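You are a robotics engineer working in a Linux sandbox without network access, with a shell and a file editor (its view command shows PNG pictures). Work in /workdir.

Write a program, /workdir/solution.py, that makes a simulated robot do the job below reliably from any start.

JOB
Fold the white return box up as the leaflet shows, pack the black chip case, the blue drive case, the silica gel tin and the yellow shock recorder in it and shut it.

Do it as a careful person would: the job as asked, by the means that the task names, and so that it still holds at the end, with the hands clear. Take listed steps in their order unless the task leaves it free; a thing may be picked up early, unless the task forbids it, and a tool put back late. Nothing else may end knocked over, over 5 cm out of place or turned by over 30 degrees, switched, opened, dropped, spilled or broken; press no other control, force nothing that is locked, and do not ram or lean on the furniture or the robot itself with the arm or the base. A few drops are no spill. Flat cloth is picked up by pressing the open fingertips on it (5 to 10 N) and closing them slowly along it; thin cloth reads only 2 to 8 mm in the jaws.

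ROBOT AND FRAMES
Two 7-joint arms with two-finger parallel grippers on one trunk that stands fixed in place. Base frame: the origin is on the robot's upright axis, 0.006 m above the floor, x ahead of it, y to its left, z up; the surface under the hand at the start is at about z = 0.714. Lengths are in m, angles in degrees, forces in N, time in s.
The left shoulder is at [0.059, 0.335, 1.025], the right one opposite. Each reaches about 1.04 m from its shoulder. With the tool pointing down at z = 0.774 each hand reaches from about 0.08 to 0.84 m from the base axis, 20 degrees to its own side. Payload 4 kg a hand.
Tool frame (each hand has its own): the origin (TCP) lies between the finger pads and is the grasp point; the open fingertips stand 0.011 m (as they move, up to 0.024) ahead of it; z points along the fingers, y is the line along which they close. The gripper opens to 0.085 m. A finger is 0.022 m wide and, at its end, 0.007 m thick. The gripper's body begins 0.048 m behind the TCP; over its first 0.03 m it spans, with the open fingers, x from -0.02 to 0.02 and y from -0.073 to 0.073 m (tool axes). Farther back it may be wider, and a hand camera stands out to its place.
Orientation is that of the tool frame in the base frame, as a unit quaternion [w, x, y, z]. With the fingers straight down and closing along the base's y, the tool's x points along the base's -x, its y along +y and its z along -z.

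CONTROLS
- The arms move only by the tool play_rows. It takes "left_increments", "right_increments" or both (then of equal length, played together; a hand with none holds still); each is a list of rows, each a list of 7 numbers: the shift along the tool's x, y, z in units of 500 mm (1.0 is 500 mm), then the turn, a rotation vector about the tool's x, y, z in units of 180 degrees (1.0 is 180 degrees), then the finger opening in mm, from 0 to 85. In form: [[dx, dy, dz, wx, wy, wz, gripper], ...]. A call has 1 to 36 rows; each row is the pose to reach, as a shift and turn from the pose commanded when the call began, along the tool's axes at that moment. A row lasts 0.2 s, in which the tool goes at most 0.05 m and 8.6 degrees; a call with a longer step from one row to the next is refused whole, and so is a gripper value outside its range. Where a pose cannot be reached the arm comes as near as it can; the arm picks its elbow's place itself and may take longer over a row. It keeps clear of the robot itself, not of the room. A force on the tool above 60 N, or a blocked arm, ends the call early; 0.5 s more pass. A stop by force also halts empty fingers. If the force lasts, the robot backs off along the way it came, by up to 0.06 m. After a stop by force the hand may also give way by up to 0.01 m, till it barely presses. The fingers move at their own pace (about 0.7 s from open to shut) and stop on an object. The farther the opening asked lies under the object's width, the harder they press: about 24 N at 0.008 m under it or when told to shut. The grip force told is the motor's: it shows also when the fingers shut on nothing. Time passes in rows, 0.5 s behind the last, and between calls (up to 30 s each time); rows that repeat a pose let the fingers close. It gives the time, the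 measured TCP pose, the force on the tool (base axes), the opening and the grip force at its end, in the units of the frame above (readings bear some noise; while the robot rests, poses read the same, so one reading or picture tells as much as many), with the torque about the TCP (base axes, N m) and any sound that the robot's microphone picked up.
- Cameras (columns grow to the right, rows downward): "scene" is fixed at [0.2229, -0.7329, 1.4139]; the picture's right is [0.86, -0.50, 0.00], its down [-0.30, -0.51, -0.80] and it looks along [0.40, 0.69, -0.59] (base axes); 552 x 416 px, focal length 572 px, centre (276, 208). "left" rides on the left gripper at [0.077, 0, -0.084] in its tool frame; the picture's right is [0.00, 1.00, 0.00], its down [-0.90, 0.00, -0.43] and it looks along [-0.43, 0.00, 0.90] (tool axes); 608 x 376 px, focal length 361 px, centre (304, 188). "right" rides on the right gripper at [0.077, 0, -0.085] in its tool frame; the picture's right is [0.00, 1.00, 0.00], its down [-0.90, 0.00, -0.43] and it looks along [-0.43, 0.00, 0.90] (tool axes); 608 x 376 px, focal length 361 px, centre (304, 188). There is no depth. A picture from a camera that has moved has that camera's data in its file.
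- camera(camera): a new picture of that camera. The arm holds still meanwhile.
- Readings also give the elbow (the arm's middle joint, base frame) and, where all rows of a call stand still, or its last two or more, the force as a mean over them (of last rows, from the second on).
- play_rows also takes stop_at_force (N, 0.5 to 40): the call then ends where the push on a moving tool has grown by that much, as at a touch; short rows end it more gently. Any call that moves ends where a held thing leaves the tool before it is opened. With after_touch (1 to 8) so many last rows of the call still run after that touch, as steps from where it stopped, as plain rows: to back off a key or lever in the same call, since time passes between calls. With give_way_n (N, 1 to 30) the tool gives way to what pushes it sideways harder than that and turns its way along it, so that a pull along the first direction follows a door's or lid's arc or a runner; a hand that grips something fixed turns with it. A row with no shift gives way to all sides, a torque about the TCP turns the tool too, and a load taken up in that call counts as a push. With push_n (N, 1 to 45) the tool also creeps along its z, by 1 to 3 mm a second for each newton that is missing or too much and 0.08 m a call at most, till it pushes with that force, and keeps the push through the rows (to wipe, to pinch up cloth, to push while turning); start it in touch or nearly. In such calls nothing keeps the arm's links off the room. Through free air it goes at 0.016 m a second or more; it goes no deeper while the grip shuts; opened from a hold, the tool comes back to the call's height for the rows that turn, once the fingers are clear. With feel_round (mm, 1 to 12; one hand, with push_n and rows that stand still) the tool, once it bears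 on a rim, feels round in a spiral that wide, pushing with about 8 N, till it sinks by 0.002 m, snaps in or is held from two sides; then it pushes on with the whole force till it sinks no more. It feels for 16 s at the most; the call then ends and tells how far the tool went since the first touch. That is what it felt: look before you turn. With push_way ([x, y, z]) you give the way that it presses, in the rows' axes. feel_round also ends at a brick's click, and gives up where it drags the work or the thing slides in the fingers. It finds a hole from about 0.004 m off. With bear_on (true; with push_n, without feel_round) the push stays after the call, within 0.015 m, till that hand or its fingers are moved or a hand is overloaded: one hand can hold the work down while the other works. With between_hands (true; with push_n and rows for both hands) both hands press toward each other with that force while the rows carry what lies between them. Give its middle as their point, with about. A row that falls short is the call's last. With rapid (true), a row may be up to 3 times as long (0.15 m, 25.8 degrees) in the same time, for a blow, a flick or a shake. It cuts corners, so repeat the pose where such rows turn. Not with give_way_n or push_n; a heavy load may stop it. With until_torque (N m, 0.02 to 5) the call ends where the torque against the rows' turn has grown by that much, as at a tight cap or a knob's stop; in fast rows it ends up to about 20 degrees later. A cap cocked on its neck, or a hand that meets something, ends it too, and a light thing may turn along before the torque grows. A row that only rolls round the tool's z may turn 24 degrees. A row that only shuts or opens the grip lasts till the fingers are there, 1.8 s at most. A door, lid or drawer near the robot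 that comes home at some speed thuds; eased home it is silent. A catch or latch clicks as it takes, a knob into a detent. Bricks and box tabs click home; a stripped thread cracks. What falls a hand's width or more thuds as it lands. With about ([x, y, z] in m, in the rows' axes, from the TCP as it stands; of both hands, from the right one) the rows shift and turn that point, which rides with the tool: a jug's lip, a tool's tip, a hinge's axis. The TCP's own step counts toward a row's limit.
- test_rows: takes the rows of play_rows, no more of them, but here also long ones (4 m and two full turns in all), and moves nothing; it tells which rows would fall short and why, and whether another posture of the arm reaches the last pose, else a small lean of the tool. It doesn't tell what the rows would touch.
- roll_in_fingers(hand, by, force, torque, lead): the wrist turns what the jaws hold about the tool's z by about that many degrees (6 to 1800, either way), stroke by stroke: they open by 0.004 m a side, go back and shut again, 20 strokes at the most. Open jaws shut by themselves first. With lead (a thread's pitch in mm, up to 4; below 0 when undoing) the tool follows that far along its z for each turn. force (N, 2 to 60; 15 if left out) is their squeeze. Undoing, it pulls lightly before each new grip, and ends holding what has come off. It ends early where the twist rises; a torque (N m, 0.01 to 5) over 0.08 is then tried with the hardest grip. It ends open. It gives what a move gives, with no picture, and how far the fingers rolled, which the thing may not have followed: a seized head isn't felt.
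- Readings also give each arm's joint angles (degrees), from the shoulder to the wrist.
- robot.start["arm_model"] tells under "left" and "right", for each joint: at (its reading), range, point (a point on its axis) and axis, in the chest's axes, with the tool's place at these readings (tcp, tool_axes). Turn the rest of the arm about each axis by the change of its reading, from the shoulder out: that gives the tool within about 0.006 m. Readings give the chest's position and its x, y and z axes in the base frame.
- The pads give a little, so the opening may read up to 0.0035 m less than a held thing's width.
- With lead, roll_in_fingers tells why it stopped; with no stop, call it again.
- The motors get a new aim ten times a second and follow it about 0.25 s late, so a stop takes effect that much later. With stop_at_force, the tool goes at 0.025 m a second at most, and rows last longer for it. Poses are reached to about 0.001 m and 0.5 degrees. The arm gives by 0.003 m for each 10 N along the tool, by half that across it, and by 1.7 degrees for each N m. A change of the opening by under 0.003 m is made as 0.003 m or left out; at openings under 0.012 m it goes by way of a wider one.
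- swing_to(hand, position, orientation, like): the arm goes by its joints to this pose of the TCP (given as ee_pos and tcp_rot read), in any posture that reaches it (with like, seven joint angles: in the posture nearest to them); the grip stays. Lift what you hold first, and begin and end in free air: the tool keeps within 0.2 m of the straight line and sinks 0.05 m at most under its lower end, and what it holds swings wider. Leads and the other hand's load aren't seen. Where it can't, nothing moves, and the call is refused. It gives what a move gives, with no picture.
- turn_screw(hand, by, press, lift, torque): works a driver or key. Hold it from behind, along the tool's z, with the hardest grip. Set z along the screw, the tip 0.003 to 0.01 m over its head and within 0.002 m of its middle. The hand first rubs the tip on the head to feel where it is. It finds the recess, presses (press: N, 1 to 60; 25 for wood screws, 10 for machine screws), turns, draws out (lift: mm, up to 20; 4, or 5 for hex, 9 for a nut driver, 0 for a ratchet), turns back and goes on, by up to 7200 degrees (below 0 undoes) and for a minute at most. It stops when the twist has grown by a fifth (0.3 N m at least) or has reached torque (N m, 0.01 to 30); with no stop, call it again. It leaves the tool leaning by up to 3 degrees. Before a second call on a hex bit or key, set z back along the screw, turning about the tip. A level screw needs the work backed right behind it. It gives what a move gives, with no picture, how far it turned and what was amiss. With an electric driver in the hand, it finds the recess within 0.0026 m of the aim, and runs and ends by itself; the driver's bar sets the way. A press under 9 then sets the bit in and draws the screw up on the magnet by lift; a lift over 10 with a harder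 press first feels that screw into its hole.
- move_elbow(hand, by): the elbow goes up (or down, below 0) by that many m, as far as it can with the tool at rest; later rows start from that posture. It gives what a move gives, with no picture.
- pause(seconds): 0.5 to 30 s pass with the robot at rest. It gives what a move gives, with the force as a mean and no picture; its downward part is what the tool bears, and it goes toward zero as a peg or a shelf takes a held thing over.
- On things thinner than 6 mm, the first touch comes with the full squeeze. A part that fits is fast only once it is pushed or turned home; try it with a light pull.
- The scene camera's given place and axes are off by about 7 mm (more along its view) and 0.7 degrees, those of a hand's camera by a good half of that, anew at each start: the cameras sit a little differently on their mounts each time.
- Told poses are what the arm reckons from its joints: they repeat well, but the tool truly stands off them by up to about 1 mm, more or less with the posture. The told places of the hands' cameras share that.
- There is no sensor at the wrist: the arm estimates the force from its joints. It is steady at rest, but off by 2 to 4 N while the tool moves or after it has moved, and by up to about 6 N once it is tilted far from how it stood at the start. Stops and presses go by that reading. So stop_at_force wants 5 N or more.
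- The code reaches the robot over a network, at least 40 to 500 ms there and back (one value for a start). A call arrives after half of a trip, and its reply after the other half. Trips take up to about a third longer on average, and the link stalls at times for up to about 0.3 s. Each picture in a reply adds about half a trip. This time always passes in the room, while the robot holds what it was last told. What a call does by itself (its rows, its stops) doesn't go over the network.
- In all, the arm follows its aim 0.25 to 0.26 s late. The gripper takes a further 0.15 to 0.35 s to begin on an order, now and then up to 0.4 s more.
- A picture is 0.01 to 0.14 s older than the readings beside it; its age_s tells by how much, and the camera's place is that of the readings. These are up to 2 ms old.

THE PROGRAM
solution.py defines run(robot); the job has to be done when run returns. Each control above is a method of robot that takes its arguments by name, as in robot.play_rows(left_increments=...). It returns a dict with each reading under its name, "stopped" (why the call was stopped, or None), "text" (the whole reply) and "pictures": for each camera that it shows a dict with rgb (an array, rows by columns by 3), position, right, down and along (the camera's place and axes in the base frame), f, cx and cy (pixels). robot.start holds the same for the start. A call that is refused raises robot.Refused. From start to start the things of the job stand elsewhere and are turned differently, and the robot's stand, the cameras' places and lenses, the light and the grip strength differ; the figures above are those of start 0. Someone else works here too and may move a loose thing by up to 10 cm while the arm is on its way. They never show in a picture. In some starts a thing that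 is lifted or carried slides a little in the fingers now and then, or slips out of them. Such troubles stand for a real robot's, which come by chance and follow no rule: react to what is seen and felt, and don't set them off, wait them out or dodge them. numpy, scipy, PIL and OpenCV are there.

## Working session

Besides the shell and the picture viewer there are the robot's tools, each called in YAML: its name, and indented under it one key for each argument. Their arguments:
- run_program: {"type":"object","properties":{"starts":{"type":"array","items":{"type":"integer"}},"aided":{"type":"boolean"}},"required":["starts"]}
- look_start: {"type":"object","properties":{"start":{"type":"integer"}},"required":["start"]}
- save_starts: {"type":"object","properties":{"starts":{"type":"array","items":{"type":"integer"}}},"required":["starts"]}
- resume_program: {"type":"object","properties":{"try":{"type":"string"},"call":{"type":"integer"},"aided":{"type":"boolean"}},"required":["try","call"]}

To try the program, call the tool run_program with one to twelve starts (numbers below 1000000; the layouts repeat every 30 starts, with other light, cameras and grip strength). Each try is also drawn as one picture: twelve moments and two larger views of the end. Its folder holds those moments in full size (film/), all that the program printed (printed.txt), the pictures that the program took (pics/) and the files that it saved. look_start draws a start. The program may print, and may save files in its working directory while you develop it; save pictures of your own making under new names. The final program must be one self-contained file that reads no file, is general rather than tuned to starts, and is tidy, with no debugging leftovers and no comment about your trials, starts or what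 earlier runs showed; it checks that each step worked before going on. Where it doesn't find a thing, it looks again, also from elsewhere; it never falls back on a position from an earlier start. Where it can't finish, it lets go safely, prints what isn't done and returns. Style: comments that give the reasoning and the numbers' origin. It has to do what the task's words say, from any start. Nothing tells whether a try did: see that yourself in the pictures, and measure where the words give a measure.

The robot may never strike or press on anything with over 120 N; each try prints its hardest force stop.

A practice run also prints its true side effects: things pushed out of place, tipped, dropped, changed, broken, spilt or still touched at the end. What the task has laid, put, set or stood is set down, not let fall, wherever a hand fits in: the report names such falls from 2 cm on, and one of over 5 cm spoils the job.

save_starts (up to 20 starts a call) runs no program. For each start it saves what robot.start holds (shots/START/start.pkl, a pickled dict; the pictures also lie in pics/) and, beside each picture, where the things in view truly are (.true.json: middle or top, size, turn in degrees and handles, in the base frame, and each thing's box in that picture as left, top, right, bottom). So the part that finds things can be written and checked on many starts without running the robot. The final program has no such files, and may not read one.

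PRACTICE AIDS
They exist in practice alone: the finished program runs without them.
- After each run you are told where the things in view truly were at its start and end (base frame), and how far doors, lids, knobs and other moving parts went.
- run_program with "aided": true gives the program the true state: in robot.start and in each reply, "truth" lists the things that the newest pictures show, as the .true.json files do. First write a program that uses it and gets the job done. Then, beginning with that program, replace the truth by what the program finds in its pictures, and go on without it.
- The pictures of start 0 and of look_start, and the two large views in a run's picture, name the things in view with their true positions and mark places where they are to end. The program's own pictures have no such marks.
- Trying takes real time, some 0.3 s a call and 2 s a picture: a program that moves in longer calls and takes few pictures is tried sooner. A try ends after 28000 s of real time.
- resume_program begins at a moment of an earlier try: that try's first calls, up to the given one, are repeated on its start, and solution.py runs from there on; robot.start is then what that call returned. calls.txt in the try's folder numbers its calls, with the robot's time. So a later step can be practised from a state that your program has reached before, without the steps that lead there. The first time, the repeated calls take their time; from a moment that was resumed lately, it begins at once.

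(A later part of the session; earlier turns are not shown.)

```bash
cd /workdir; ls; ls src dev; wc -l src/*.py; cat dev/st.sh dev/build.sh
```

```text
dev
pics
runs
shots
solution.py
src
start0
tmp
dev:
build.sh
c1.py
dry.py
e1.py
e10.py
e11.py
e12.py
e13.py
e14.py
e15.py
e16.py
e17.py
e18.py
e19.py
e2.py
e20.py
e21.py
e22.py
e23.py
e3.py
e4.py
e5.py
e6.py
e7.py
e8.py
e9.py
ed.py
hooks.py
lay.py
lib0.py
mont.py
ortho.py
prim.py
relook.py
rl.sh
show.py
st.sh
t1.py
t2.py
t3.py
t4.py
t5.py
t6.py
t7.py
t8.py
t9.py
top.py
vt.py

src:
a_base.py
b_card.py
c_scene.py
d_arms.py
e_bench.py
f_tray.py
g_pack.py
h_lid.py
z_run.py
  152 src/a_base.py
  375 src/b_card.py
  122 src/c_scene.py
  145 src/d_arms.py
  188 src/e_bench.py
  332 src/f_tray.py
  130 src/g_pack.py
  273 src/h_lid.py
   56 src/z_run.py
 1773 total
#!/bin/bash
# st.sh run step [n]: the n-th attempt at that step
awk -v s="$2" -v n="${3:-1}" '/^== /{on=($2==s)&&(++c==n)} on' /workdir/runs/$1/log.txt | grep -v '^    test' | cut -c1-${W:-200}
#!/bin/bash
# build.sh STOP MAXFAIL [try step]
cd /workdir
( cat src/*.py; echo "STOP=${1:-99}; MAXFAIL=${2:-99}"; [ -n "$3" ] && cat runs/$3/state$4.txt; cat dev/hooks.py ) > solution.py
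python3 -m pyflakes solution.py 2>/dev/null | grep -v RESUME; python3 -c "exec(open('solution.py').read())"
if [ -n "$3" ]; then python3 - <<P
exec(open('runs/$3/state$4.txt').read()); print(RESUME[:3])
L=open('runs/$3/calls.txt').read().split('\n')
print([l for l in L if len(l.split())>2 and abs(float(l.split()[1])-RESUME[1])<3])
P
fi
```

```bash
cd /workdir; cat src/f_tray.py
```

```text
# ---------------------------------------------------------- finding the blank

def find_blank(bench):
    """Finds the blank, the table and the parts, and how the hand cameras really sit."""
    arms, mounts = bench.arms, list(bench.mounts.values())
    free = {'x': 20, 'y': 20, 'z': 20, 'yaw': 5}
    for hand, y in (('left', 230), ('right', -130)):
        R = tool(-SIDE[hand] * Y, CAMERA_TILT * SIDE[hand] * Y)
        arms.swing(hand, Pose(vec(530, y, 1270) - R @ CAMERA, R, OPEN))
    high = [bench.picture(hand) for hand in HANDS]
    box = Box.flat(x=0, y=0, z=718, yaw=0)
    box = search_place(box, high, grid(steps(300, 750, 15), steps(-200, 380, 15), steps(-60, 110, 5)), 7,
                       index=np.flatnonzero(RIM_INNER & (RIM_CREASE == ''))[::3])
    box = search_place(box, high, box.place + grid(steps(-15, 15, 3), steps(-15, 15, 3), steps(-5, 5, 1)), 3)
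    box = fit(box, high, free, (8, 5, 3, 2), mounts)
    if support(box, high) < 0.6:
        raise Failed('the flat box is not found')
    bench.box = box
    # Near views with the cameras turned another way tell their shifts from their tilts.
    near = [bench.view(hand, vec(50, 0, 0), box.R.T @ vec(0, 110 * k, 290), rolls)
            for hand, k in SIDE.items() for rolls in ((150, 120, 90, 60), (-30, 0, 30))]
    bench.box = fit(box, high + near, free, (6, 3, 2, 2), mounts)
    if min(support(bench.box, [view]) for view in near) < 0.6:
        raise Failed('the box has moved')
    bench.note_parts(high)
    bench.table = Table(bench.box, high, bench.parts.values())


def shift_blank(bench):
    """Slides the blank under one finger until its floor is on the table and within reach."""
    wrists = {'left': [(130, 150, 350), (0, 215, 330), (-125, 150, 350)],
              'right': [(130, -150, 350), (140, -70, 350), (0, -215, 330), (-240, 0, 330)]}
    shifts = grid(steps(-120, 120, 8), steps(-120, 120, 8), [0])
    places = bench.box.place + shifts
    costs = bench.cost_of_places(places, wrists, -12)
    for name, edge in EDGES.items():
        if bench.box[name] < 20:
            spots = edge.at(0) + np.outer([-40, 0, 40], np.cross(edge.outward, Z))
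            costs += 30 * bench.table.brink(placed(spots, places)).min(1)
    shift = shifts[costs.argmin()]
    if costs[len(costs) // 2] - costs.min() > 6:
        bench.hold('left', 40 * X, bench.box.R.T @ unit(shift))
        arms = bench.arms
        before, pressed = tip_of(arms.at['left']), arms.aim['left']
        arms.move({'left': [shifted(pressed, 8 * Z), shifted(pressed, shift + 8 * Z)]}, 10)
        bench.box['x'], bench.box['y'], _ = bench.box.origin + tip_of(arms.at['left']) - before
        bench.release()


# ------------------------------------------------------------ walls and ears

def pad_press(angle):
    """How far a pad aims into an edge that it lifts: the flatter the card, the more friction it needs."""
    return np.interp(angle, [20, 60, 90], [17, 7, 0])


class Edge:
    """The free edge of a panel with a level crease, worked with the pad of one open finger."""

    GRIP = 30

    def __init__(self, crease, outward, width):
        self.crease, self.outward, self.width = crease + CARD / 2 * Z, outward, width

    def at(self, angle, beyond=0):
        return self.crease + (self.width + beyond) * arc(self.outward, angle)

    def catch(self):
        """The fingertip slides along the table until its pad presses on the edge with about 20 N."""
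        return [level(self.at(0, beyond)) + z * Z for beyond, z in ((6, -2), (-20, -2), (-20, 0))]

    def scoop(self, lift):
        """Friction lifts the edge; let go, it stays some 8 degrees up and a fingertip fits under it."""
        up = [self.at(a, -20) for a in [*steps(3, lift, 7), lift, lift, lift, lift]]
        down = [self.at(35, -3), self.at(22, 3), self.at(15, 8)]
        return up + down + [level(self.at(0, beyond)) - Z for beyond in (8, -17)]

    def behind(self, angle):
        """The fingertip's place when the pad has pushed the edge round to this angle."""
        return (self.at(angle) - 10 * arc(self.outward, max(angle, 90))
                - self.outward * pad_press(angle))

    def plans(self, bench, hand, paths):
        """The paths at those spots along the edge where the finger has room on the table."""
        def crowding(shift):
            finger = self.at(0, 15) + np.outer(shift + vec(-11, 0, 11), along)
            return (excess(16 - bench.gap_to_parts(bench.box.to_base(finger)).min())
                    + 10 * bench.table.brink(bench.box.to_base(self.at(0) + shift * along)))

        along = np.cross(self.outward, Z)
        along *= np.sign(along @ bench.toward_shoulder(hand, self.at(0)))
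        ways = grid([0, 20, -20, 40, -40, 60, -60], [0, 10, 20, 30, -15], [-1, 1])
        for shift, lean, camera in sorted(ways, key=lambda w: 4 * crowding(w[0]) + abs(w[0]) / 8 + abs(w[1])):
            R = turn(np.cross(Z, along), lean) @ tool(camera * along, 10 * self.outward)
            aside = np.sign(R[:, 1] @ self.outward) * self.GRIP / 2
            yield [[bench.box.pose(point + shift * along + dip(R) * Z, R, self.GRIP, aside) for point in path]
                   for path in paths]


EDGES = {'left side': Edge(HALF_Y * Y, Y, WALL), 'right side': Edge(-HALF_Y * Y, -Y, WALL),
         'front wall': Edge(-(HALF_X + WALL + WALL_TOP / 2) * X, -X, INNER_WALL + WALL_TOP / 2)}


def come_down(bench, hand, plans):
    """Like approach, but it makes sure that the fingers have not come down on something."""
    free = bench.arms.force[hand][2]
    plan = bench.approach(hand, plans)
    if bench.arms.force[hand][2] - free > 9:
        raise Failed(f'something is under the {hand} hand')
    return plan


def look_at_half(bench, hand):
    bench.look(hand, vec(0, 130 * SIDE[hand], 0), vec(0, 20 * SIDE[hand], 300), {hand + ' side': (0, 112)},
               {hand + ' front ear': (-50, 110)}, {hand + ' back ear': (-50, 110)})


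def fold_side(bench, hand):
    """Bends one side wall to 165 degrees for 10 s, from where it springs back to upright."""
    name, outward, arms = hand + ' side', SIDE[hand] * Y, bench.arms
    edge = EDGES[name]
    shift_blank(bench)
    bench.hold(OTHER[hand], -32 * outward, outward)
    look_at_half(bench, hand)
    angle = bench.box[name]
    beside = edge.at(angle) + 7 * outward + (8 if angle < 20 else -10) * Z
    _, scoop, bend, ease = come_down(bench, hand, edge.plans(bench, hand, [
        [beside], edge.catch() + edge.scoop(55) if angle < 20 else [],
        [edge.behind(a) for a in steps(max(angle, 14), 165, 8)],
        [edge.behind(a) for a in steps(165, 66, 17)] + [edge.at(66, 20)]]))
    arms.move({hand: scoop}, 5)
    arms.move({hand: bend}, 10)
    arms.wait(10)
    arms.move({hand: ease})
    bench.box[name] = 92
    look_at_half(bench, hand)
    bench.expect(name, 86, 112)


def bend_ear(bench, hand, end, angle, seconds):
    """Sweeps an ear inward with a shut fingertip, low down so as to spare the side's crease."""
    def outer(a):
        return vec(j * sin(a), k * cos(a), 0)

    def spot(R, a, gap=0):
        # A finger that leans over the ear meets its top edge, 35 mm higher, first.
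        thickness = 11 * abs(outer(a) @ R[:, :2]).sum() + excess(35 * outer(a) @ R[:, 2] / -R[2, 2])
        return (vec(j * EAR_X, k * HALF_Y, 14) + np.interp(a, [30, 120], [50, 42]) * outer(a + 90)
                + (CARD / 2 + gap + thickness) * outer(a))

    def plans():
        # Up to 45 degrees, a push on the top edge would wedge the ear's foot against the card below.
        way = bench.toward_shoulder(hand, vec(j * 130, k * 100, 0))
        for a in (0, 45):
            way = unit(way + excess(-way @ outer(a)) * outer(a))
        for lean in (0, 10, 20, 30):
            for camera in (X, -X):
                R = tool(camera, lean * way + 3 * outer(20))
                yield [[bench.box.pose(point, R) for point in path] for path in (
                    [spot(R, start, 8)], [spot(R, a) for a in steps(start, angle, 14)],
                    [spot(R, a) for a in steps(angle, 70, 20)] + [spot(R, 70) + 55 * Z])]

    name, k, j = f'{hand} {end} ear', SIDE[hand], 1 if end == 'back' else -1
    start = bench.box[name]
    _, bend, ease = come_down(bench, hand, plans())
    bench.arms.move({hand: bend})
    bench.arms.wait(seconds)
    bench.arms.move({hand: ease})
    bench.box[name] = 92


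def straighten_side(bench, hand):
    """Bending its ears leaves a side leaning out by some 6 degrees: pushes it back upright."""
    def plans():
        for lean in (0, -12, -24):
            for camera in (X, -X):
                poses = [bench.box.pose(vec(0, SIDE[hand] * y, 35), tool(camera, lean * X)) for y in (132, 109)]
                yield [poses[:1], poses[1:] * 3 + poses[:1]]

    bench.arms.move({hand: bench.approach(hand, plans())[1]}, 6)


def fold_ears(bench, hand):
    """Folds both ears of one side in, just past square so that they don't push the walls out."""
    shift_blank(bench)
    if bench.holder != OTHER[hand]:
        bench.hold(OTHER[hand], -32 * SIDE[hand] * Y, 0 * Y)
        look_at_half(bench, hand)
    for end, angle in (('front', 161), ('back', 165)):
        now = bench.box[f'{hand} {end} ear']
        if now < 88:
            bend_ear(bench, hand, end, angle, 5 if now < 60 else 15)
    straighten_side(bench, hand)
    look_at_half(bench, hand)
    bench.expect(hand + ' front ear', 80, 105)
    bench.expect(hand + ' back ear', 88, 108)


def inner_wall(wall, fold, distance, y=0):
    """A point on the front wall's inner leaf, with the wall and the leaf at these angles."""
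    return (vec(-HALF_X, y, CARD / 2) + (WALL + WALL_TOP / 2) * arc(-X, wall)
            + distance * arc(-X, wall + fold))


def look_at_front(bench):
    bench.look('right', vec(-30, -20, 0), vec(-40, -130, 290),
               {'front wall': (0, 96), 'inner wall': (-10, 100)})


def raise_front(bench):
    """Lifts the front wall by the edge of its inner leaf and holds it upright for 8 s."""
    def behind(wall, fold):
        return (inner_wall(wall, fold, edge.width) - 13 * arc(-X, max(wall + fold, 90))
                + X * pad_press(wall + fold))

    arms, edge = bench.arms, EDGES['front wall']
    shift_blank(bench)
    bench.hold('left', vec(40, 10, 0), -X)
    look_at_front(bench)
    box = bench.box
    if box['front wall'] > 38:
        return
    free_edge = inner_wall(box['front wall'], box['wall top'] + box['inner wall'], edge.width)
    flat = free_edge[2] < 18
    angles = [(0, f) for f in steps(20, 50, 6)] + [(a, np.interp(a, [40, 90], [50, 36])) for a in steps(6, 90, 6)]
    _, scoop, lift, ease = come_down(bench, 'right', edge.plans(bench, 'right', [
        [edge.at(0, 7) + 8 * Z if flat else free_edge - vec(7, 0, 10)], edge.catch() + edge.scoop(65) if flat else [],
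        [behind(*pair) for pair in angles if inner_wall(*pair, edge.width)[2] > free_edge[2]],
        [behind(a, np.interp(a, [40, 85], [20, 35])) for a in steps(85, 40, 8)] + [vec(-155, 0, 115)]]))
    arms.move({'right': scoop}, 5)
    arms.move({'right': lift}, 11)
    arms.wait(8)
    arms.move({'right': ease})
    bench.box.update({'front wall': 51, 'wall top': 7, 'inner wall': 10})
    look_at_front(bench)
    bench.expect('front wall', 38, 96)


def at_front(hand):
    """Ways (y, tool axes) for a hand to stand over the front wall beside the other one."""
    side = SIDE[hand] * Y
    for lean in (0, -8, 8):
        yield 55 * side[1], tool(side, 12 * side + lean * X)
        yield 45 * side[1], tool(-side, 30 * side + lean * X)


def roll_front(bench):
    """The right fingertips roll the inner leaf over the ears and down inside.

    They press close behind the wall's top strip for a while, or its outer
    crease would stay stiff and leave all the bending to the inner one.
    Returns the hand's poses over and on the wall's top.
    """
    def plans():
        for y, R in at_front('right'):
            aside = FINGER_THICKNESS * np.sign(R[0, 1])
            points = [inner_wall(*stage, y) for stage in stages]
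            yield [[box.pose(point, R, 0, aside) for point in [points[0] + vec(-20, 0, 45)] + points],
                   [box.pose(vec(-81, y, z + dip(R)), R) for z in (100, 56)]]

    box = bench.box
    stages = [(a, np.interp(a, [40, 88], [20, 35]), np.interp(a, [64, 88], [36, 19]))
              for a in steps(min(box['front wall'] - 6, 40), 88, 6)]
    stages += [(88, f, np.interp(f, [45, 110], [18, 45])) for f in steps(45, 126, 6)]
    folded = box['wall top'] + box['inner wall']
    if folded > 50:
        stages = [(a, np.clip(folded + 22, f, 126), max(distance, 38)) for a, f, distance in stages]
    roll, top = bench.approach('right', plans())
    bench.arms.move({'right': roll}, 12)
    box.update({'front wall': 88, 'wall top': 70, 'inner wall': 68})
    return top


def squeeze_front(bench):
    """The left jaws straddle the wall and draw the inner leaf up to it.

    The outer pad first pushes the wall back to its place and then stays there.
    While the jaws are wide, their knuckles let in no more than 42 mm of the wall.
    """
    def plans():
        for y, R in at_front('left'):
            z = 15 + 2.7 * dip(R)
            stages = [(-118, 0, 85), (-88.5, 0, 66), (-88.5, 0, 52), (-88.5, 0, 40), (-88.5, 0, 28),
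                      (-88.5, 4, 20), (-88.5, 8, 11)]
            yield [[bench.box.pose(vec(-75.5, y, height), R, OPEN) for height in (75, z)],
                   [bench.box.pose(vec(pad + grip / 2, y, z - lower), R, grip)
                    for pad, lower, grip in stages for _ in range(2)]]

    down, squeeze = bench.approach('left', plans())
    bench.arms.move({'left': down}, 12)
    bench.arms.move({'left': squeeze}, 4)
    bench.arms.grip('left', 0)


def lock_front(bench):
    """Folds the inner leaf down and presses its tabs into the floor's slots.

    The slots are barely wider than the tabs, so the right finger bears on the
    wall's top while the jaws close the last 4 mm: the tabs drop in as they pass.
    """
    arms = bench.arms
    if not bench.holder:
        bench.box.update({'front wall': 50, 'wall top': 40, 'inner wall': 45})
        look_at_front(bench)
        bench.hold('left', vec(40, 10, 0), -X)
    above, on_top = roll_front(bench)
    bench.release()
    squeeze_front(bench)
    arms.move({'right': [above, shifted(on_top, 8 * Z)]}, 20)
    free = arms.force['right']
    arms.move({'right': [shifted(on_top, -6 * Z)]}, 3)
    for force in (41, 45, 49, 49):
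        arms.bear('right', 15 * Z, free)
        arms.grip('left', 13)
        arms.bear('right', force * Z, free)
        for grip in (7, 0, 11):
            arms.grip('left', grip)
        if arms.clicks >= 2:
            break
    arms.grip('left', 30)
    arms.bear('right', 48 * Z, free)
    arms.move({'left': [backed(arms.aim['left'], 70)]}, 12)
    arms.move({'right': [shifted(on_top, 5 * Z), above]}, 8)
    if arms.clicks < 2:
        raise Failed('the tabs have not clicked')
    bench.locked = dict.fromkeys(('front wall', 'wall top', 'inner wall', 'left front ear', 'right front ear'), 90)
    bench.box.update(bench.locked)
    bench.park('right')
    bench.look('left', vec(0, 0, 0), vec(0, 40, 300))
    bench.expect('front wall', 85, 95)
```

```bash
cd /workdir; cat src/d_arms.py
```

```text
# ------------------------------------------------------------------- the arms

SHOULDER = {hand: vec(59, 335 * k, 1025) for hand, k in SIDE.items()}
WRIST = 310                 # from the TCP back to the wrist, by the arm's model
REACH = 735                 # from the shoulder to the wrist with the elbow straight
CAMERA = vec(77, 0, -84)    # the hand's camera in tool axes
CAMERA_TILT = 25.5


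def wrist_of(pose):
    return backed(pose, WRIST).tcp


def stretch(hand, pose):
    return np.linalg.norm(wrist_of(pose) - SHOULDER[hand])


def strain(hand, wrists):
    """How far these places of the wrist lie outside easy reach, or too near the trunk."""
    distance = np.linalg.norm(wrists - SHOULDER[hand], axis=-1)
    return excess(distance - (REACH - 40)) / 2 + excess(270 - distance) + excess(220 - wrists[..., 0])


def lean_and_roll(hand, pose, last_joint=0):
    """The tool's lean as a rotation vector, and its camera's heading once it stands upright.

    The last joint ends where the camera points at the elbow, about 20 degrees
    outside the shoulder, so the heading is counted from the opposite side.
    """
    lean = unit(np.cross(-Z, pose.R[:, 2])) * np.arccos(np.clip(-pose.R[2, 2], -1, 1))
    near = heading(pose.tcp - SHOULDER[hand]) - (20 + last_joint) * SIDE[hand]
    return lean, near + wrap(heading(pose.R[:, 0] @ cv2.Rodrigues(lean)[0]) - near)


def crossing(hand, first, last, last_joint):
    """Poses along a straight line, rolling the way that the last joint allows."""
    (lean, roll), (last_lean, last_roll) = lean_and_roll(hand, first, last_joint), lean_and_roll(hand, last)
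    count = 2 + int(max(abs(last_roll - roll) / 45, np.linalg.norm(last.tcp - first.tcp) / 50))
    return [Pose(first.tcp + t * (last.tcp - first.tcp),
                 cv2.Rodrigues(lean + t * (last_lean - lean))[0]
                 @ turn(Z, roll + t * (last_roll - roll)) @ tool(X),
                 last.grip if t else first.grip) for t in np.linspace(0, 1, count)]


class Arms:
    """Moves the hands.  `at` holds their measured poses, `aim` the commanded ones.

    The arms are soft (about 2 N a mm downward), so a steady push is an aim
    that lies some millimetres inside the work.
    """

    def __init__(self, robot):
        self.robot, self.clicks = robot, 0
        self.take(robot.start)
        self.aim = dict(self.at)

    def take(self, reply):
        self.at = {hand: Pose(1000 * np.array(reply[hand + '_ee_pos']),
                              Rotation.from_quat(np.roll(reply[hand + '_tcp_rot'], -1)).as_matrix(),
                              np.clip(1000 * reply[hand + '_gripper_width'], 0, OPEN))
                   for hand in HANDS}
        self.force = {hand: np.array(reply[hand + '_wrist_force']) for hand in HANDS}
        self.last_joint = {hand: reply[hand + '_joint angles'][-1] for hand in HANDS}
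        self.clicks += reply['text'].count('click')

    def adopt(self, hand):
        self.aim[hand] = opened(self.at[hand], self.aim[hand].grip)

    def rows(self, paths):
        def row(aim, pose):
            return vec(*(pose.tcp - aim.tcp) @ aim.R / 500, *rotation_vector(aim.R.T @ pose.R) / 180,
                       pose.grip).tolist()

        return {hand + '_increments': [row(self.aim[hand], pose) for pose in path[:36]]
                for hand, path in paths.items()}

    def can(self, hand, path):
        sample = [path[int(k)] for k in np.unique(np.linspace(0, len(path) - 1, 36).round())]
        return 'fall short' not in self.robot.test_rows(**self.rows({hand: sample}))['text']

    def fill_in(self, paths, step):
        """The paths cut into rows of at most step mm and 8 degrees, in time with each other."""
        filled = {hand: [self.aim[hand]] for hand in paths}
        for goals in zip(*paths.values()):
            legs = [(path, path[-1], goal, rotation_vector(path[-1].R.T @ goal.R))
                    for path, goal in zip(filled.values(), goals)]
            count = 1 + int(max(max(np.linalg.norm(goal.tcp - first.tcp) / step, np.linalg.norm(swing) / 8)
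                                for _, first, goal, swing in legs))
            for path, first, goal, swing in legs:
                path += [Pose(first.tcp + t * (goal.tcp - first.tcp),
                              first.R @ turn(swing, t * np.linalg.norm(swing)), goal.grip)
                         for t in np.arange(1, count + 1) / count]
        return {hand: path[1:] for hand, path in filled.items()}

    def move(self, paths, step=40, carrying=False, **options):
        """Moves the hands through their paths, at most step mm in each 0.2 s.

        The robot also reports a lost load when card slides off an empty
        finger, which is a failure only when something is being carried.
        A stop takes the push off both hands, so the idle one has to press anew.
        """
        while all(paths.values()):
            paths = self.fill_in(paths, step)
            reply = self.robot.play_rows(**self.rows(paths), **options)
            self.take(reply)
            trouble = reply['stopped'] or ('out of reach' if 'out of reach' in reply['text'] else '')
            row = re.search(r'row (\d+)', trouble)
            done = int(row.group(1)) if row else 36
            idle = {hand: [aim] for hand, aim in self.aim.items() if hand not in paths}
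            self.aim.update({hand: path[:done][-1] for hand, path in paths.items()})
            if trouble:
                for hand in HANDS if reply['stopped'] else paths:
                    self.adopt(hand)
                if carrying or 'left the tool' not in trouble:
                    raise Failed(trouble)
                if idle:
                    self.move(idle, 5)
            paths = {hand: path[done - bool(trouble):] for hand, path in paths.items()}

    def grip(self, hand, width):
        self.move({hand: [opened(self.aim[hand], width)] * 3})

    def holds(self, hand):
        return self.at[hand].grip > self.aim[hand].grip + 1.5

    def bear(self, hand, force, free):
        """Shifts the aim till the work pushes back with that force; `free` was read out of touch."""
        for _ in range(3):
            lacking = force - (self.force[hand] - free)
            if np.linalg.norm(lacking) > 5:
                self.move({hand: [shifted(self.aim[hand], -lacking * [0.6, 0.6, 0.4])]}, 4)
            if self.force[hand][2] - free[2] < 0.4 * force[2]:
                raise Failed(f'the {hand} fingertips do not bear on the card')

    def swing(self, hand, pose):
        """Goes to the pose in a posture with the elbow high."""
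        self.take(self.robot.swing_to(
            hand=hand, position=(pose.tcp / 1000).tolist(), like=[-20, 25, -50, 65, 20, 80, 50],
            orientation=np.roll(Rotation.from_matrix(pose.R).as_quat(), 1).tolist()))
        self.adopt(hand)

    def wait(self, seconds):
        self.take(self.robot.pause(seconds=seconds))
```

```bash
cd /workdir; dev/st.sh 057_start0 7 | cut -c1-220; cat dev/hooks.py
```

```text
== 7 locking the front wall t=312.1
  319s r[-174 -46 113] F[2 0 1] g0.0 L[0 -30]c90 
  326s r[-55 -46 33] F[4 1 7] g0.0 L[-1 -30]c90 RFE=90 FW=88 WT=97 IW=44 
  328s l[39 10 15] F[-1 0 -0] g0.0 L[-2 25]c-91 x=463 y=115 LFE=90 IW=42 
  331s l[46 252 219] F[-0 -0 -0] g0.0 L[7 18]c-111 x=461 
  338s l[-76 55 75] F[1 1 2] g85 L[0 12]c90 x=457 y=112 IW=38 
  340s l[-75 55 22] F[-2 -0 1] g85 L[-0 12]c90 
  346s l[-76 54 20] F[5 2 16] g22 L[-1 12]c90 x=467 y=120 IW=62 
  347s l[-76 54 20] F[5 2 16] g22 L[-1 12]c90 
  349s r[-81 -46 68] F[1 -1 1] g0.0 L[-0 -30]c90 
  350s r[-80 -46 59] F[1 -3 10] g0.0 L[-0 -30]c90 WT=95 IW=65 
  351s r[-80 -46 59] F[0 -1 14] g0.0 L[-0 -30]c90 
  353s l[-76 54 20] F[0 -1 1] g22 L[-2 12]c90 yaw=22 
  354s r[-80 -46 59] F[-4 -4 35] g0.0 L[-1 -30]c90 
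  355s r[-80 -46 59] F[-2 -2 40] g0.0 L[-1 -30]c90 
  356s l[-76 54 20] F[1 -1 0] g21 L[-2 12]c90 
  357s l[-76 54 20] F[1 -1 0] g21 L[-2 12]c90 
  358s l[-77 54 20] F[1 -1 0] g21 L[-2 12]c90 
  360s r[-80 -46 59] F[7 3 19] g0.0 L[-1 -30]c90 
  360s r[-80 -46 59] F[4 -1 18] g0.0 L[-1 -30]c90 IW=66 
  361s l[-77 54 20] F[-1 -1 1] g21 L[-2 12]c90 
  363s r[-80 -46 59] F[-5 -6 41] g0.0 L[-1 -30]c90 
  364s r[-80 -46 59] F[1 -1 42] g0.0 L[-1 -31]c90 
  365s l[-77 54 20] F[0 -1 0] g21 L[-2 12]c90 
  366s l[-77 54 20] F[0 -1 0] g21 L[-2 12]c90 
  367s l[-77 54 20] F[0 -1 0] g21 L[-2 12]c90 
  368s r[-80 -45 59] F[6 3 22] g0.0 L[-1 -31]c90 
  369s r[-80 -45 59] F[4 -1 19] g0.0 L[-1 -30]c90 WT=94 
  370s l[-77 54 20] F[-1 -1 1] g21 L[-1 12]c90 
  372s r[-80 -45 59] F[-4 -5 44] g0.0 L[-1 -30]c90 
  373s r[-80 -46 59] F[-0 -2 46] g0.0 L[-1 -31]c90 
  374s l[-77 54 20] F[0 -1 0] g21 L[-1 12]c90 
  375s l[-77 54 20] F[0 -1 0] g21 L[-1 12]c90 
  376s l[-77 54 20] F[0 -1 0] g21 L[-1 12]c90 
  378s r[-80 -45 59] F[8 3 23] g0.0 L[-1 -31]c90 
  379s r[-80 -45 59] F[3 1 20] g0.0 L[-1 -30]c90 
  380s l[-77 54 20] F[-1 -1 1] g21 L[-2 12]c90 
  381s r[-80 -45 59] F[-5 -5 45] g0.0 L[-1 -30]c90 IW=68 
  382s r[-80 -45 59] F[-0 -3 47] g0.0 L[-1 -31]c91 
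  383s l[-77 54 20] F[0 -1 0] g21 L[-2 12]c90 
  384s l[-77 54 20] F[0 -0 -0] g21 L[-2 12]c90 
  386s l[-77 54 20] F[0 -1 0] g21 L[-2 12]c90 
  387s l[-77 55 21] F[0 -0 1] g30 L[-2 12]c90 IW=65 
  389s l[-83 70 83] F[-0 1 0] g30 L[-0 12]c90 WT=97 IW=63 
  392s r[-80 -46 105] F[2 -1 1] g0.0 L[-0 -30]c90 x=470 FW=52 WT=57 IW=39 
FAILED lock_front the tabs have not clicked
  392s l[-83 70 83] F[-1 1 0] g30 L[-0 12]c90 r[-80 -47 105] F[2 -1 1] g0.0 L[-0 -30]c90 
  394s l[-83 83 142] F[-1 -0 1] g30 L[-0 12]c90 
  395s l[-83 83 144] F[-1 -0 -0] g30 L[-0 12]c90 
  406s 
  408s l[48 252 219] F[1 -0 0] g30 L[7 18]c-111 
  410s r[-134 -218 217] F[2 0 0] g0.0 L[-7 -18]c69 

# ======== development hooks
import pickle, base64, zlib, traceback, time, os
np.set_printoptions(precision=1, suppress=True, linewidth=200)
SH={'left side':'LS','right side':'RS','left front ear':'LFE','right front ear':'RFE','left back ear':'LBE','right back ear':'RBE','front wall':'FW','wall top':'WT','inner wall':'IW','back wall':'BW','lid':'LID','left wing':'LW','right wing':'RW','flap':'FL'}
TRUE={}; SEEN={}; NOW={'t':0,'n':0,'pic':0}; B=[None]; THINGS={}
def log(*a):
    with open('log.txt','a') as f: print(*a,file=f)
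def v(a,n=0): return '['+' '.join(f'{x:.{n}f}' for x in a)+']'
def eat(r):
    NOW['t']=r.get('t',NOW['t']); fresh=set()
    for t in r.get('truth',[]):
        n=t['name'].replace('white return box','').replace('lid wing','wing').replace('lid flap','flap').strip()
        if n in SH: TRUE[n]=t['now']; fresh.add(n)
        elif n=='': TRUE.update(x=t['centre'][0]*1e3,y=t['centre'][1]*1e3,z=(t['centre'][2]+sum(t['foot_top_z']))/3*1e3-1.5,yaw=wrap(t['yaw']+90),tilt=t['tilt'])
        else: THINGS[n]=t
    NOW['fresh']=fresh
    if 'left_joint angles' in r: NOW['j']={h:r[h+'_joint angles'] for h in HANDS}
def changes():
    o=''
    for n,x in TRUE.items():
        if n!='z' and abs(x-SEEN.get(n,0))>1.5: o+=f"{SH.get(n,n)}={x:.0f} "; SEEN[n]=x
    return o
class Proxy:
    def __init__(s,r): s.r=r; s.start=r.start; s.Refused=r.Refused; eat(r.start)
    def __getattr__(s,name):
        def call(**kw):
            r=getattr(s.r,name)(**kw); NOW['n']+=1
            if name=='test_rows':
                if 'short' in r['text']: log('    test',r['text'].replace(' hand would fall short','').replace(' at its end (1 is at the shoulder)','')[:100],v(NOW['j'][list(kw)[0][:-11]]))
                return r
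            eat(r); o=f"  {NOW['t']:.0f}s "
            if name=='camera':
                NOW['pic']+=1; o+=f"pic{NOW['pic']} {kw['camera']} "
            elif B[0].box:
                b=B[0].box
                for h in HANDS:
                    if h+'_increments' in kw or r.get('stopped'):
                        p=Pose(1000*np.array(r[h+'_ee_pos']),Rotation.from_quat(np.roll(r[h+'_tcp_rot'],-1)).as_matrix(),1000*r[h+'_gripper_width'])
                        o+=f"{h[0]}{v(b.to_box(tip_of(p)))} F{v(r[h+'_wrist_force']@b.R)} g{p.grip:.{int(p.grip<12)}f} L{v(-57.3*np.arcsin(p.R[:,2]@b.R)[:2])}c{heading(p.R[:,0]@b.R):.0f} "
                        J=r[h+'_joint angles']; E=1000*r[h+'_elbow'][2]
                        open('joints.txt','a').write(f"{NOW['t']} {NOW.get('k')} {h} {E:.0f} {stretch(h,p):.0f} {v(J)} {v(p.tcp)} {v(p.R[:,2],2)} {v(p.R[:,0],2)}\n")
                        if E<1000 or abs(J[6])>158 or 'out of reach' in r['text']: o+=f"E{E:.0f} J{v(J)} "
            ex=[l[:220] for l in r['text'].split('\n') if name!='camera' and not l.startswith(('t:','left_','right_','chest','left joints','right joints'))]
            log(o+changes(),*ex)
            return r
        return call
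_locate=Bench.locate
def locate(s,views,*groups):
    before=s.box; t0=time.process_time(); ok=_locate(s,views,*groups); unsure={n:x for g in groups for n,x in g.items()}
    if TRUE:
        log('  LOOK',ok,'sup %.2f'%support(s.box,views),'err',v([s.box[k]-TRUE[k] for k in('x','y','z','yaw')],1),*[f"{SH[n]} {s.box[n]:.0f}/{TRUE[n]:.0f}"+'!'*int(abs(s.box[n]-TRUE[n])>4) for n in NOW['fresh'] if n in unsure or abs(s.box[n]-TRUE[n])>4],'%.1fs'%(time.process_time()-t0))
    else: log('  LOOK',ok,'sup %.2f'%support(s.box,views),v(s.box.place),*[f"{SH[n]} {s.box[n]:.0f}" for n in unsure])
    pickle.dump(dict(views=[x.raw for x in views],before=dict(before),after=dict(s.box),true=dict(TRUE),unsure=unsure,things=THINGS,mounts=s.mounts),open(f"look{NOW['pic']:03d}.pkl",'wb'))
    return ok
Bench.locate=locate
_vinit=View.__init__
def vinit(s,picture,hand,poses,mount):
    _vinit(s,picture,hand,poses,mount); s.raw=(picture,hand,{h:tuple(p) for h,p in poses.items()})
View.__init__=vinit
_note=Bench.note_parts
def note(s,views,*a):
    seen=_note(s,views,*a)
    log('  PARTS',*[f"{n[:5]} {x.score:.2f}{v(s.box.to_box(x.at)[:2])}"+(f"e{np.linalg.norm(x.at[:2]-1e3*np.array(THINGS[n]['centre'][:2])):.0f}" if n in THINGS else '') for n,x in seen.items()])
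    pickle.dump(dict(views=[x.raw for x in views],after=dict(s.box),true=dict(TRUE),things=THINGS,mounts=s.mounts),open(f"parts{NOW['pic']:03d}.pkl",'wb'))
    return seen
Bench.note_parts=note
def plain(o):
    if isinstance(o,(Pose,Sighting)): return ('@',type(o).__name__,[plain(x) for x in o])
    if isinstance(o,Box): return ('@','Box',dict(o))
    if isinstance(o,(Bench,Arms,Table)): return ('#',type(o).__name__,{k:plain(x) for k,x in vars(o).items() if k!='robot'})
    if isinstance(o,dict): return {k:plain(x) for k,x in o.items()}
    if isinstance(o,np.ndarray): return ('A',str(o.dtype),(o.round() if o.size>1000 else o).tolist())
    if isinstance(o,np.generic): return o.item()
    return o
def rich(o):
    if isinstance(o,dict): return {k:rich(x) for k,x in o.items()}
    if isinstance(o,tuple) and o and isinstance(o[0],str):
        if o[0]=='A': return np.array(o[2],o[1])
        if o[0]=='@': return Box(o[2]) if o[1]=='Box' else globals()[o[1]](*map(rich,o[2]))
        if o[0]=='#':
            x=object.__new__(globals()[o[1]]); vars(x).update(rich(o[2])); return x
    return o
_attempt=attempt
def attempt(bench,step,*d):
    k=[i for i,s in enumerate(STEPS) if tuple(s[1:])==(step,*d)]
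    if k:
        k=NOW['k']=k[0]
        if not os.path.exists(f'state{k}.txt'): open(f'state{k}.txt','w').write('RESUME='+repr((k,NOW['t'],NOW['n'],base64.b64encode(zlib.compress(pickle.dumps(plain(bench))))))+'\n')
        if k>=STOP: raise SystemExit
        log(f"== {k} {STEPS[k][0]} t={NOW['t']}")
    def wrapped(*a):
        try: step(*a)
        except (Failed,bench.robot.Refused) as e:
            log('FAILED',step.__name__,*d,e); NOW['fails']=NOW.get('fails',0)+1
            if NOW['fails']>MAXFAIL: raise SystemExit
            raise
    return _attempt(bench,wrapped,*d)
def run(robot):
    robot=Proxy(robot); k=0
    if robot.start.get('t',1)>0:
        k,NOW['t'],NOW['n'],blob=RESUME; b=rich(pickle.loads(zlib.decompress(base64.b64decode(blob)))); b.robot=b.arms.robot=robot
        for n,x in vars(Bench(robot)).items(): vars(b).setdefault(n,x)
    else: b=Bench(robot)
    B[0]=b
    try: work(b,STEPS[k:]); log('END',NOW['t'])
    except SystemExit: log('STOP',NOW['t'])
    except Exception: log('CRASH',traceback.format_exc())
    if not os.path.exists(f'state{len(STEPS)}.txt'): open(f'state{len(STEPS)}.txt','w').write('RESUME='+repr((len(STEPS),NOW['t'],NOW['n'],base64.b64encode(zlib.compress(pickle.dumps(plain(b))))))+'\n')
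```

```bash
cd /workdir; cat src/a_base.py; sed -n 1,110p src/b_card.py
```

```text
"""Fold the white return box, pack the four parts in it and shut it.

Lengths are in mm, angles in degrees and forces in N; metres appear only where
the robot is spoken to.  The box frame has its origin on the table under the
middle of the box's floor, x toward the lid, y to the left and z up.

The card keeps only about 0.6 of the angle that a crease was bent to, and a
crease takes about 0.3 N m while the whole box weighs about 1 N.  So every
crease is bent well past where it is to stay, and one hand always holds the box
while the other works.  A hinged model of the card is fitted to the hand
cameras' pictures before and after each step.
"""
import re
from collections import namedtuple

import cv2
import numpy as np
from scipy import ndimage
from scipy.optimize import linear_sum_assignment
from scipy.spatial.distance import cdist
from scipy.spatial.transform import Rotation

X, Y, Z = np.eye(3)
HANDS = ('left', 'right')
SIDE = {'left': 1, 'right': -1}
OTHER = {'left': 'right', 'right': 'left'}


class Failed(Exception):
    """A step could not be done."""


# ------------------------------------------------------------------ geometry

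def vec(*values):
    return np.array(values, float)


def unit(v):
    return v / np.maximum(np.linalg.norm(v, axis=-1, keepdims=True), 1e-9)


def cos(angle):
    return np.cos(np.radians(angle))


def sin(angle):
    return np.sin(np.radians(angle))


def heading(v):
    return np.degrees(np.arctan2(v[1], v[0]))


def wrap(angle, period=360):
    return (angle + period / 2) % period - period / 2


def turn(axis, angle):
    return cv2.Rodrigues(unit(axis) * np.radians(angle))[0]


def rotation_vector(R):
    return Rotation.from_matrix(R).as_rotvec(degrees=True)


def arc(outward, angle):
    """The level direction `outward`, raised by the angle."""
    return outward * cos(angle) + Z * sin(angle)


def level(v):
    return v * [1, 1, 0]


def excess(value):
    return np.maximum(value, 0)


def steps(first, last, step):
    """Evenly spaced values from first to last, at most step apart."""
    return np.linspace(first, last, int(np.ceil(abs(last - first) / step)) + 1)


def grid(*axes):
    return np.stack(np.meshgrid(*axes, indexing='ij'), -1).reshape(-1, len(axes))


def placed(points, places):
    """The points turned and shifted to each of the places (x, y, yaw)."""
    c, s = cos(places[:, 2:]), sin(places[:, 2:])
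    x, y, z = np.asarray(points, float).T
    return np.stack([c * x - s * y + places[:, :1], s * x + c * y + places[:, 1:2],
                     z + 0 * c], -1)


# ---------------------------------------------------------------- the gripper

Pose = namedtuple('Pose', 'tcp R grip')
FINGER_WIDTH, FINGER_THICKNESS = 22, 7
OPEN = 85


def tip_ahead(grip):
    """The fingertips swing forward from 11 to 24 mm past the TCP as they close."""
    return np.interp(grip, [0, 20, 35, 50, 65, 75, 85], [24, 23.8, 22.7, 20.7, 17.5, 14.7, 11])


def tip_of(pose):
    return pose.tcp + pose.R[:, 2] * tip_ahead(pose.grip)


def shifted(pose, by):
    return pose._replace(tcp=pose.tcp + by)


def opened(pose, grip):
    return pose._replace(grip=grip)


def backed(pose, distance):
    return shifted(pose, -distance * pose.R[:, 2])


def dip(R):
    """How far the lower corner of a leaning fingertip lies below its middle."""
    return FINGER_WIDTH / 2 * abs(R[2, 0])


def tool(camera, lean=0 * X):
    """Tool axes for fingers that point down, with the hand's camera on the given side.

    The hand's body leans toward `lean`, by as many degrees as that is long.
    """
    angle = np.linalg.norm(lean)
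    z = -Z * cos(angle) - unit(lean) * sin(angle)
    x = unit(camera - z * (camera @ z))
    return np.column_stack([x, np.cross(z, x), z])


def hand_balls(pose, with_body):
    """Centres and radii of balls that together cover a hand."""
    tip, half = tip_ahead(pose.grip), pose.grip / 2
    balls = [(x, half + out, tip - back, radius) for x in (-6, 6)
             for out, back, radius in ((4, 4, 8), (6, 16, 10), (7, 30, 11), (12, 46, 16))]
    balls += [(0, 52, -62, 24)]
    if with_body:
        balls += [(0, 0, z, 50) for z in (-85, -135, -190, -250, -310)] + [(68, 25, -100, 34)]
    balls = np.array([(x, k * y, z, r) for x, y, z, r in balls for k in (1, -1)])
    return pose.tcp + balls[:, :3] @ pose.R.T, balls[:, 3]


# ------------------------------------------------------------------- the card
# Creases and outlines of the flat blank, measured in pictures of it.

CARD = 3.0
HALF_X, HALF_Y = 86.5, 101.5        # the floor's creases
WALL, BACK_WALL = 51.0, 52.0        # heights of the walls
EAR_X = 83.3                        # the ears' creases
WALL_TOP, INNER_WALL = 7.0, 48.5    # the front wall's top strip and inner leaf
LID, WING_Y, FLAP = 162.5, 97.0, 42.3
TAB_Y = (38, 74)                    # where the inner wall's tabs and their slots are
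SLOT_X = (-81.8, -77.2)
FRONT_EDGE = HALF_X + WALL + WALL_TOP + INNER_WALL
LID_X = HALF_X + BACK_WALL

Panel = namedtuple('Panel', 'parent crease outward outline')


def flat_points(points):
    return np.array([(x, y, 0) for x, y in points], float)


def rectangle(xs, ys):
    return flat_points([(xs[0], ys[0]), (xs[1], ys[0]), (xs[1], ys[1]), (xs[0], ys[1])])


def make_panels():
    def strip(parent, near, length, half_width, far_half_width):
        far = near + np.sign(near) * length
        return Panel(parent, near * X, np.sign(near) * X, flat_points(
            [(near, half_width), (far, far_half_width), (far, -far_half_width), (near, -half_width)]))

    panels = {
        'floor': Panel(None, None, None, rectangle((-HALF_X, HALF_X), (-HALF_Y, HALF_Y))),
        'front wall': strip('floor', -HALF_X, WALL, 103, 103),
        'wall top': strip('front wall', -HALF_X - WALL, WALL_TOP, 98.8, 98.8),
        'inner wall': strip('wall top', INNER_WALL - FRONT_EDGE, INNER_WALL, 98.8, 96),
        'back wall': strip('floor', HALF_X, BACK_WALL, HALF_Y, HALF_Y),
        'lid': strip('back wall', LID_X, LID, WING_Y, WING_Y),
        'flap': strip('lid', LID_X + LID, FLAP, 91.8, 80),
    }
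    side = rectangle((-EAR_X, EAR_X), (HALF_Y, HALF_Y + WALL))
    ear = flat_points([(EAR_X, 104.7), (142.2, 104.7), (142.2, 140.6), (122, 150.6), (EAR_X, 150.6)])
    wing = flat_points([(144.3, WING_Y), (147.8, 108), (165, 125), (191, 139.5), (277.4, 139.5),
                        (294.4, WING_Y)])
    for hand, k in SIDE.items():
        panels[hand + ' side'] = Panel('floor', k * HALF_Y * Y, k * Y, side * [1, k, 1])
        for end, j in ((' front ear', -1), (' back ear', 1)):
            panels[hand + end] = Panel(hand + ' side', j * EAR_X * X, j * X, ear * [j, k, 1])
        panels[hand + ' wing'] = Panel('lid', k * WING_Y * Y, k * Y, wing * [1, k, 1])
    return panels


PANELS = make_panels()
CREASES = list(PANELS)[1:]


def sides_of(outline):
    """Both ends and the outward normal of each side of a convex outline."""
    ends = np.roll(outline, -1, 0)
    normals = unit(np.cross(ends - outline, Z))
    normals *= np.sign(normals[0] @ (outline[0] - outline.mean(0)))
    return outline, ends, normals


def make_rim(name):
    """Points round a panel, and the crease that each lies on, if any.

    They come in threes: on the inner face, on the outer face and on the cut between them.
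    A point is four vectors: its place, the ways along and across the edge, its face's normal.
    """
    creases = [n for n, p in PANELS.items() if p.parent and name in (n, p.parent)]
    sides = list(zip(*sides_of(PANELS[name].outline)))
    if name == 'floor':
        sides += [(a, b, -out) for k in (1, -1)
                  for a, b, out in zip(*sides_of(rectangle(SLOT_X, TAB_Y) * [1, k, 1]))]
    rim, on_crease = [], []
    for a, b, out in sides:
        crease = next((n for n in creases if np.allclose(
            (np.array([a, b]) - PANELS[n].crease) @ PANELS[n].outward, 0)), '')
        count = int(np.linalg.norm(b - a) / 7.5)
        for k in range(count):
            point = a + (b - a) * (k + 0.5) / count
            if point[0] == -FRONT_EDGE and TAB_Y[0] < abs(point[1]) < TAB_Y[1]:
                point = point + CARD * out
            rim += [(point + CARD * Z, unit(b - a), out, Z), (point, unit(b - a), out, -Z),
                    (point + CARD / 2 * Z, unit(b - a), Z, out)]
            on_crease += [crease] * 3
    return np.array(rim), np.array(on_crease)


RIMS = {name: make_rim(name) for name in PANELS}


class Box(dict):
    """Where the box stands (x, y, z, yaw) and how far each crease is folded."""

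    @classmethod
    def flat(cls, **place):
        return cls(place, **dict.fromkeys(CREASES, 0.0))

    def but(self, changes):
        return Box({**self, **changes})

    @property
    def R(self):
        return turn(Z, self['yaw'])

    @property
    def origin(self):
        return vec(self['x'], self['y'], self['z'])
```

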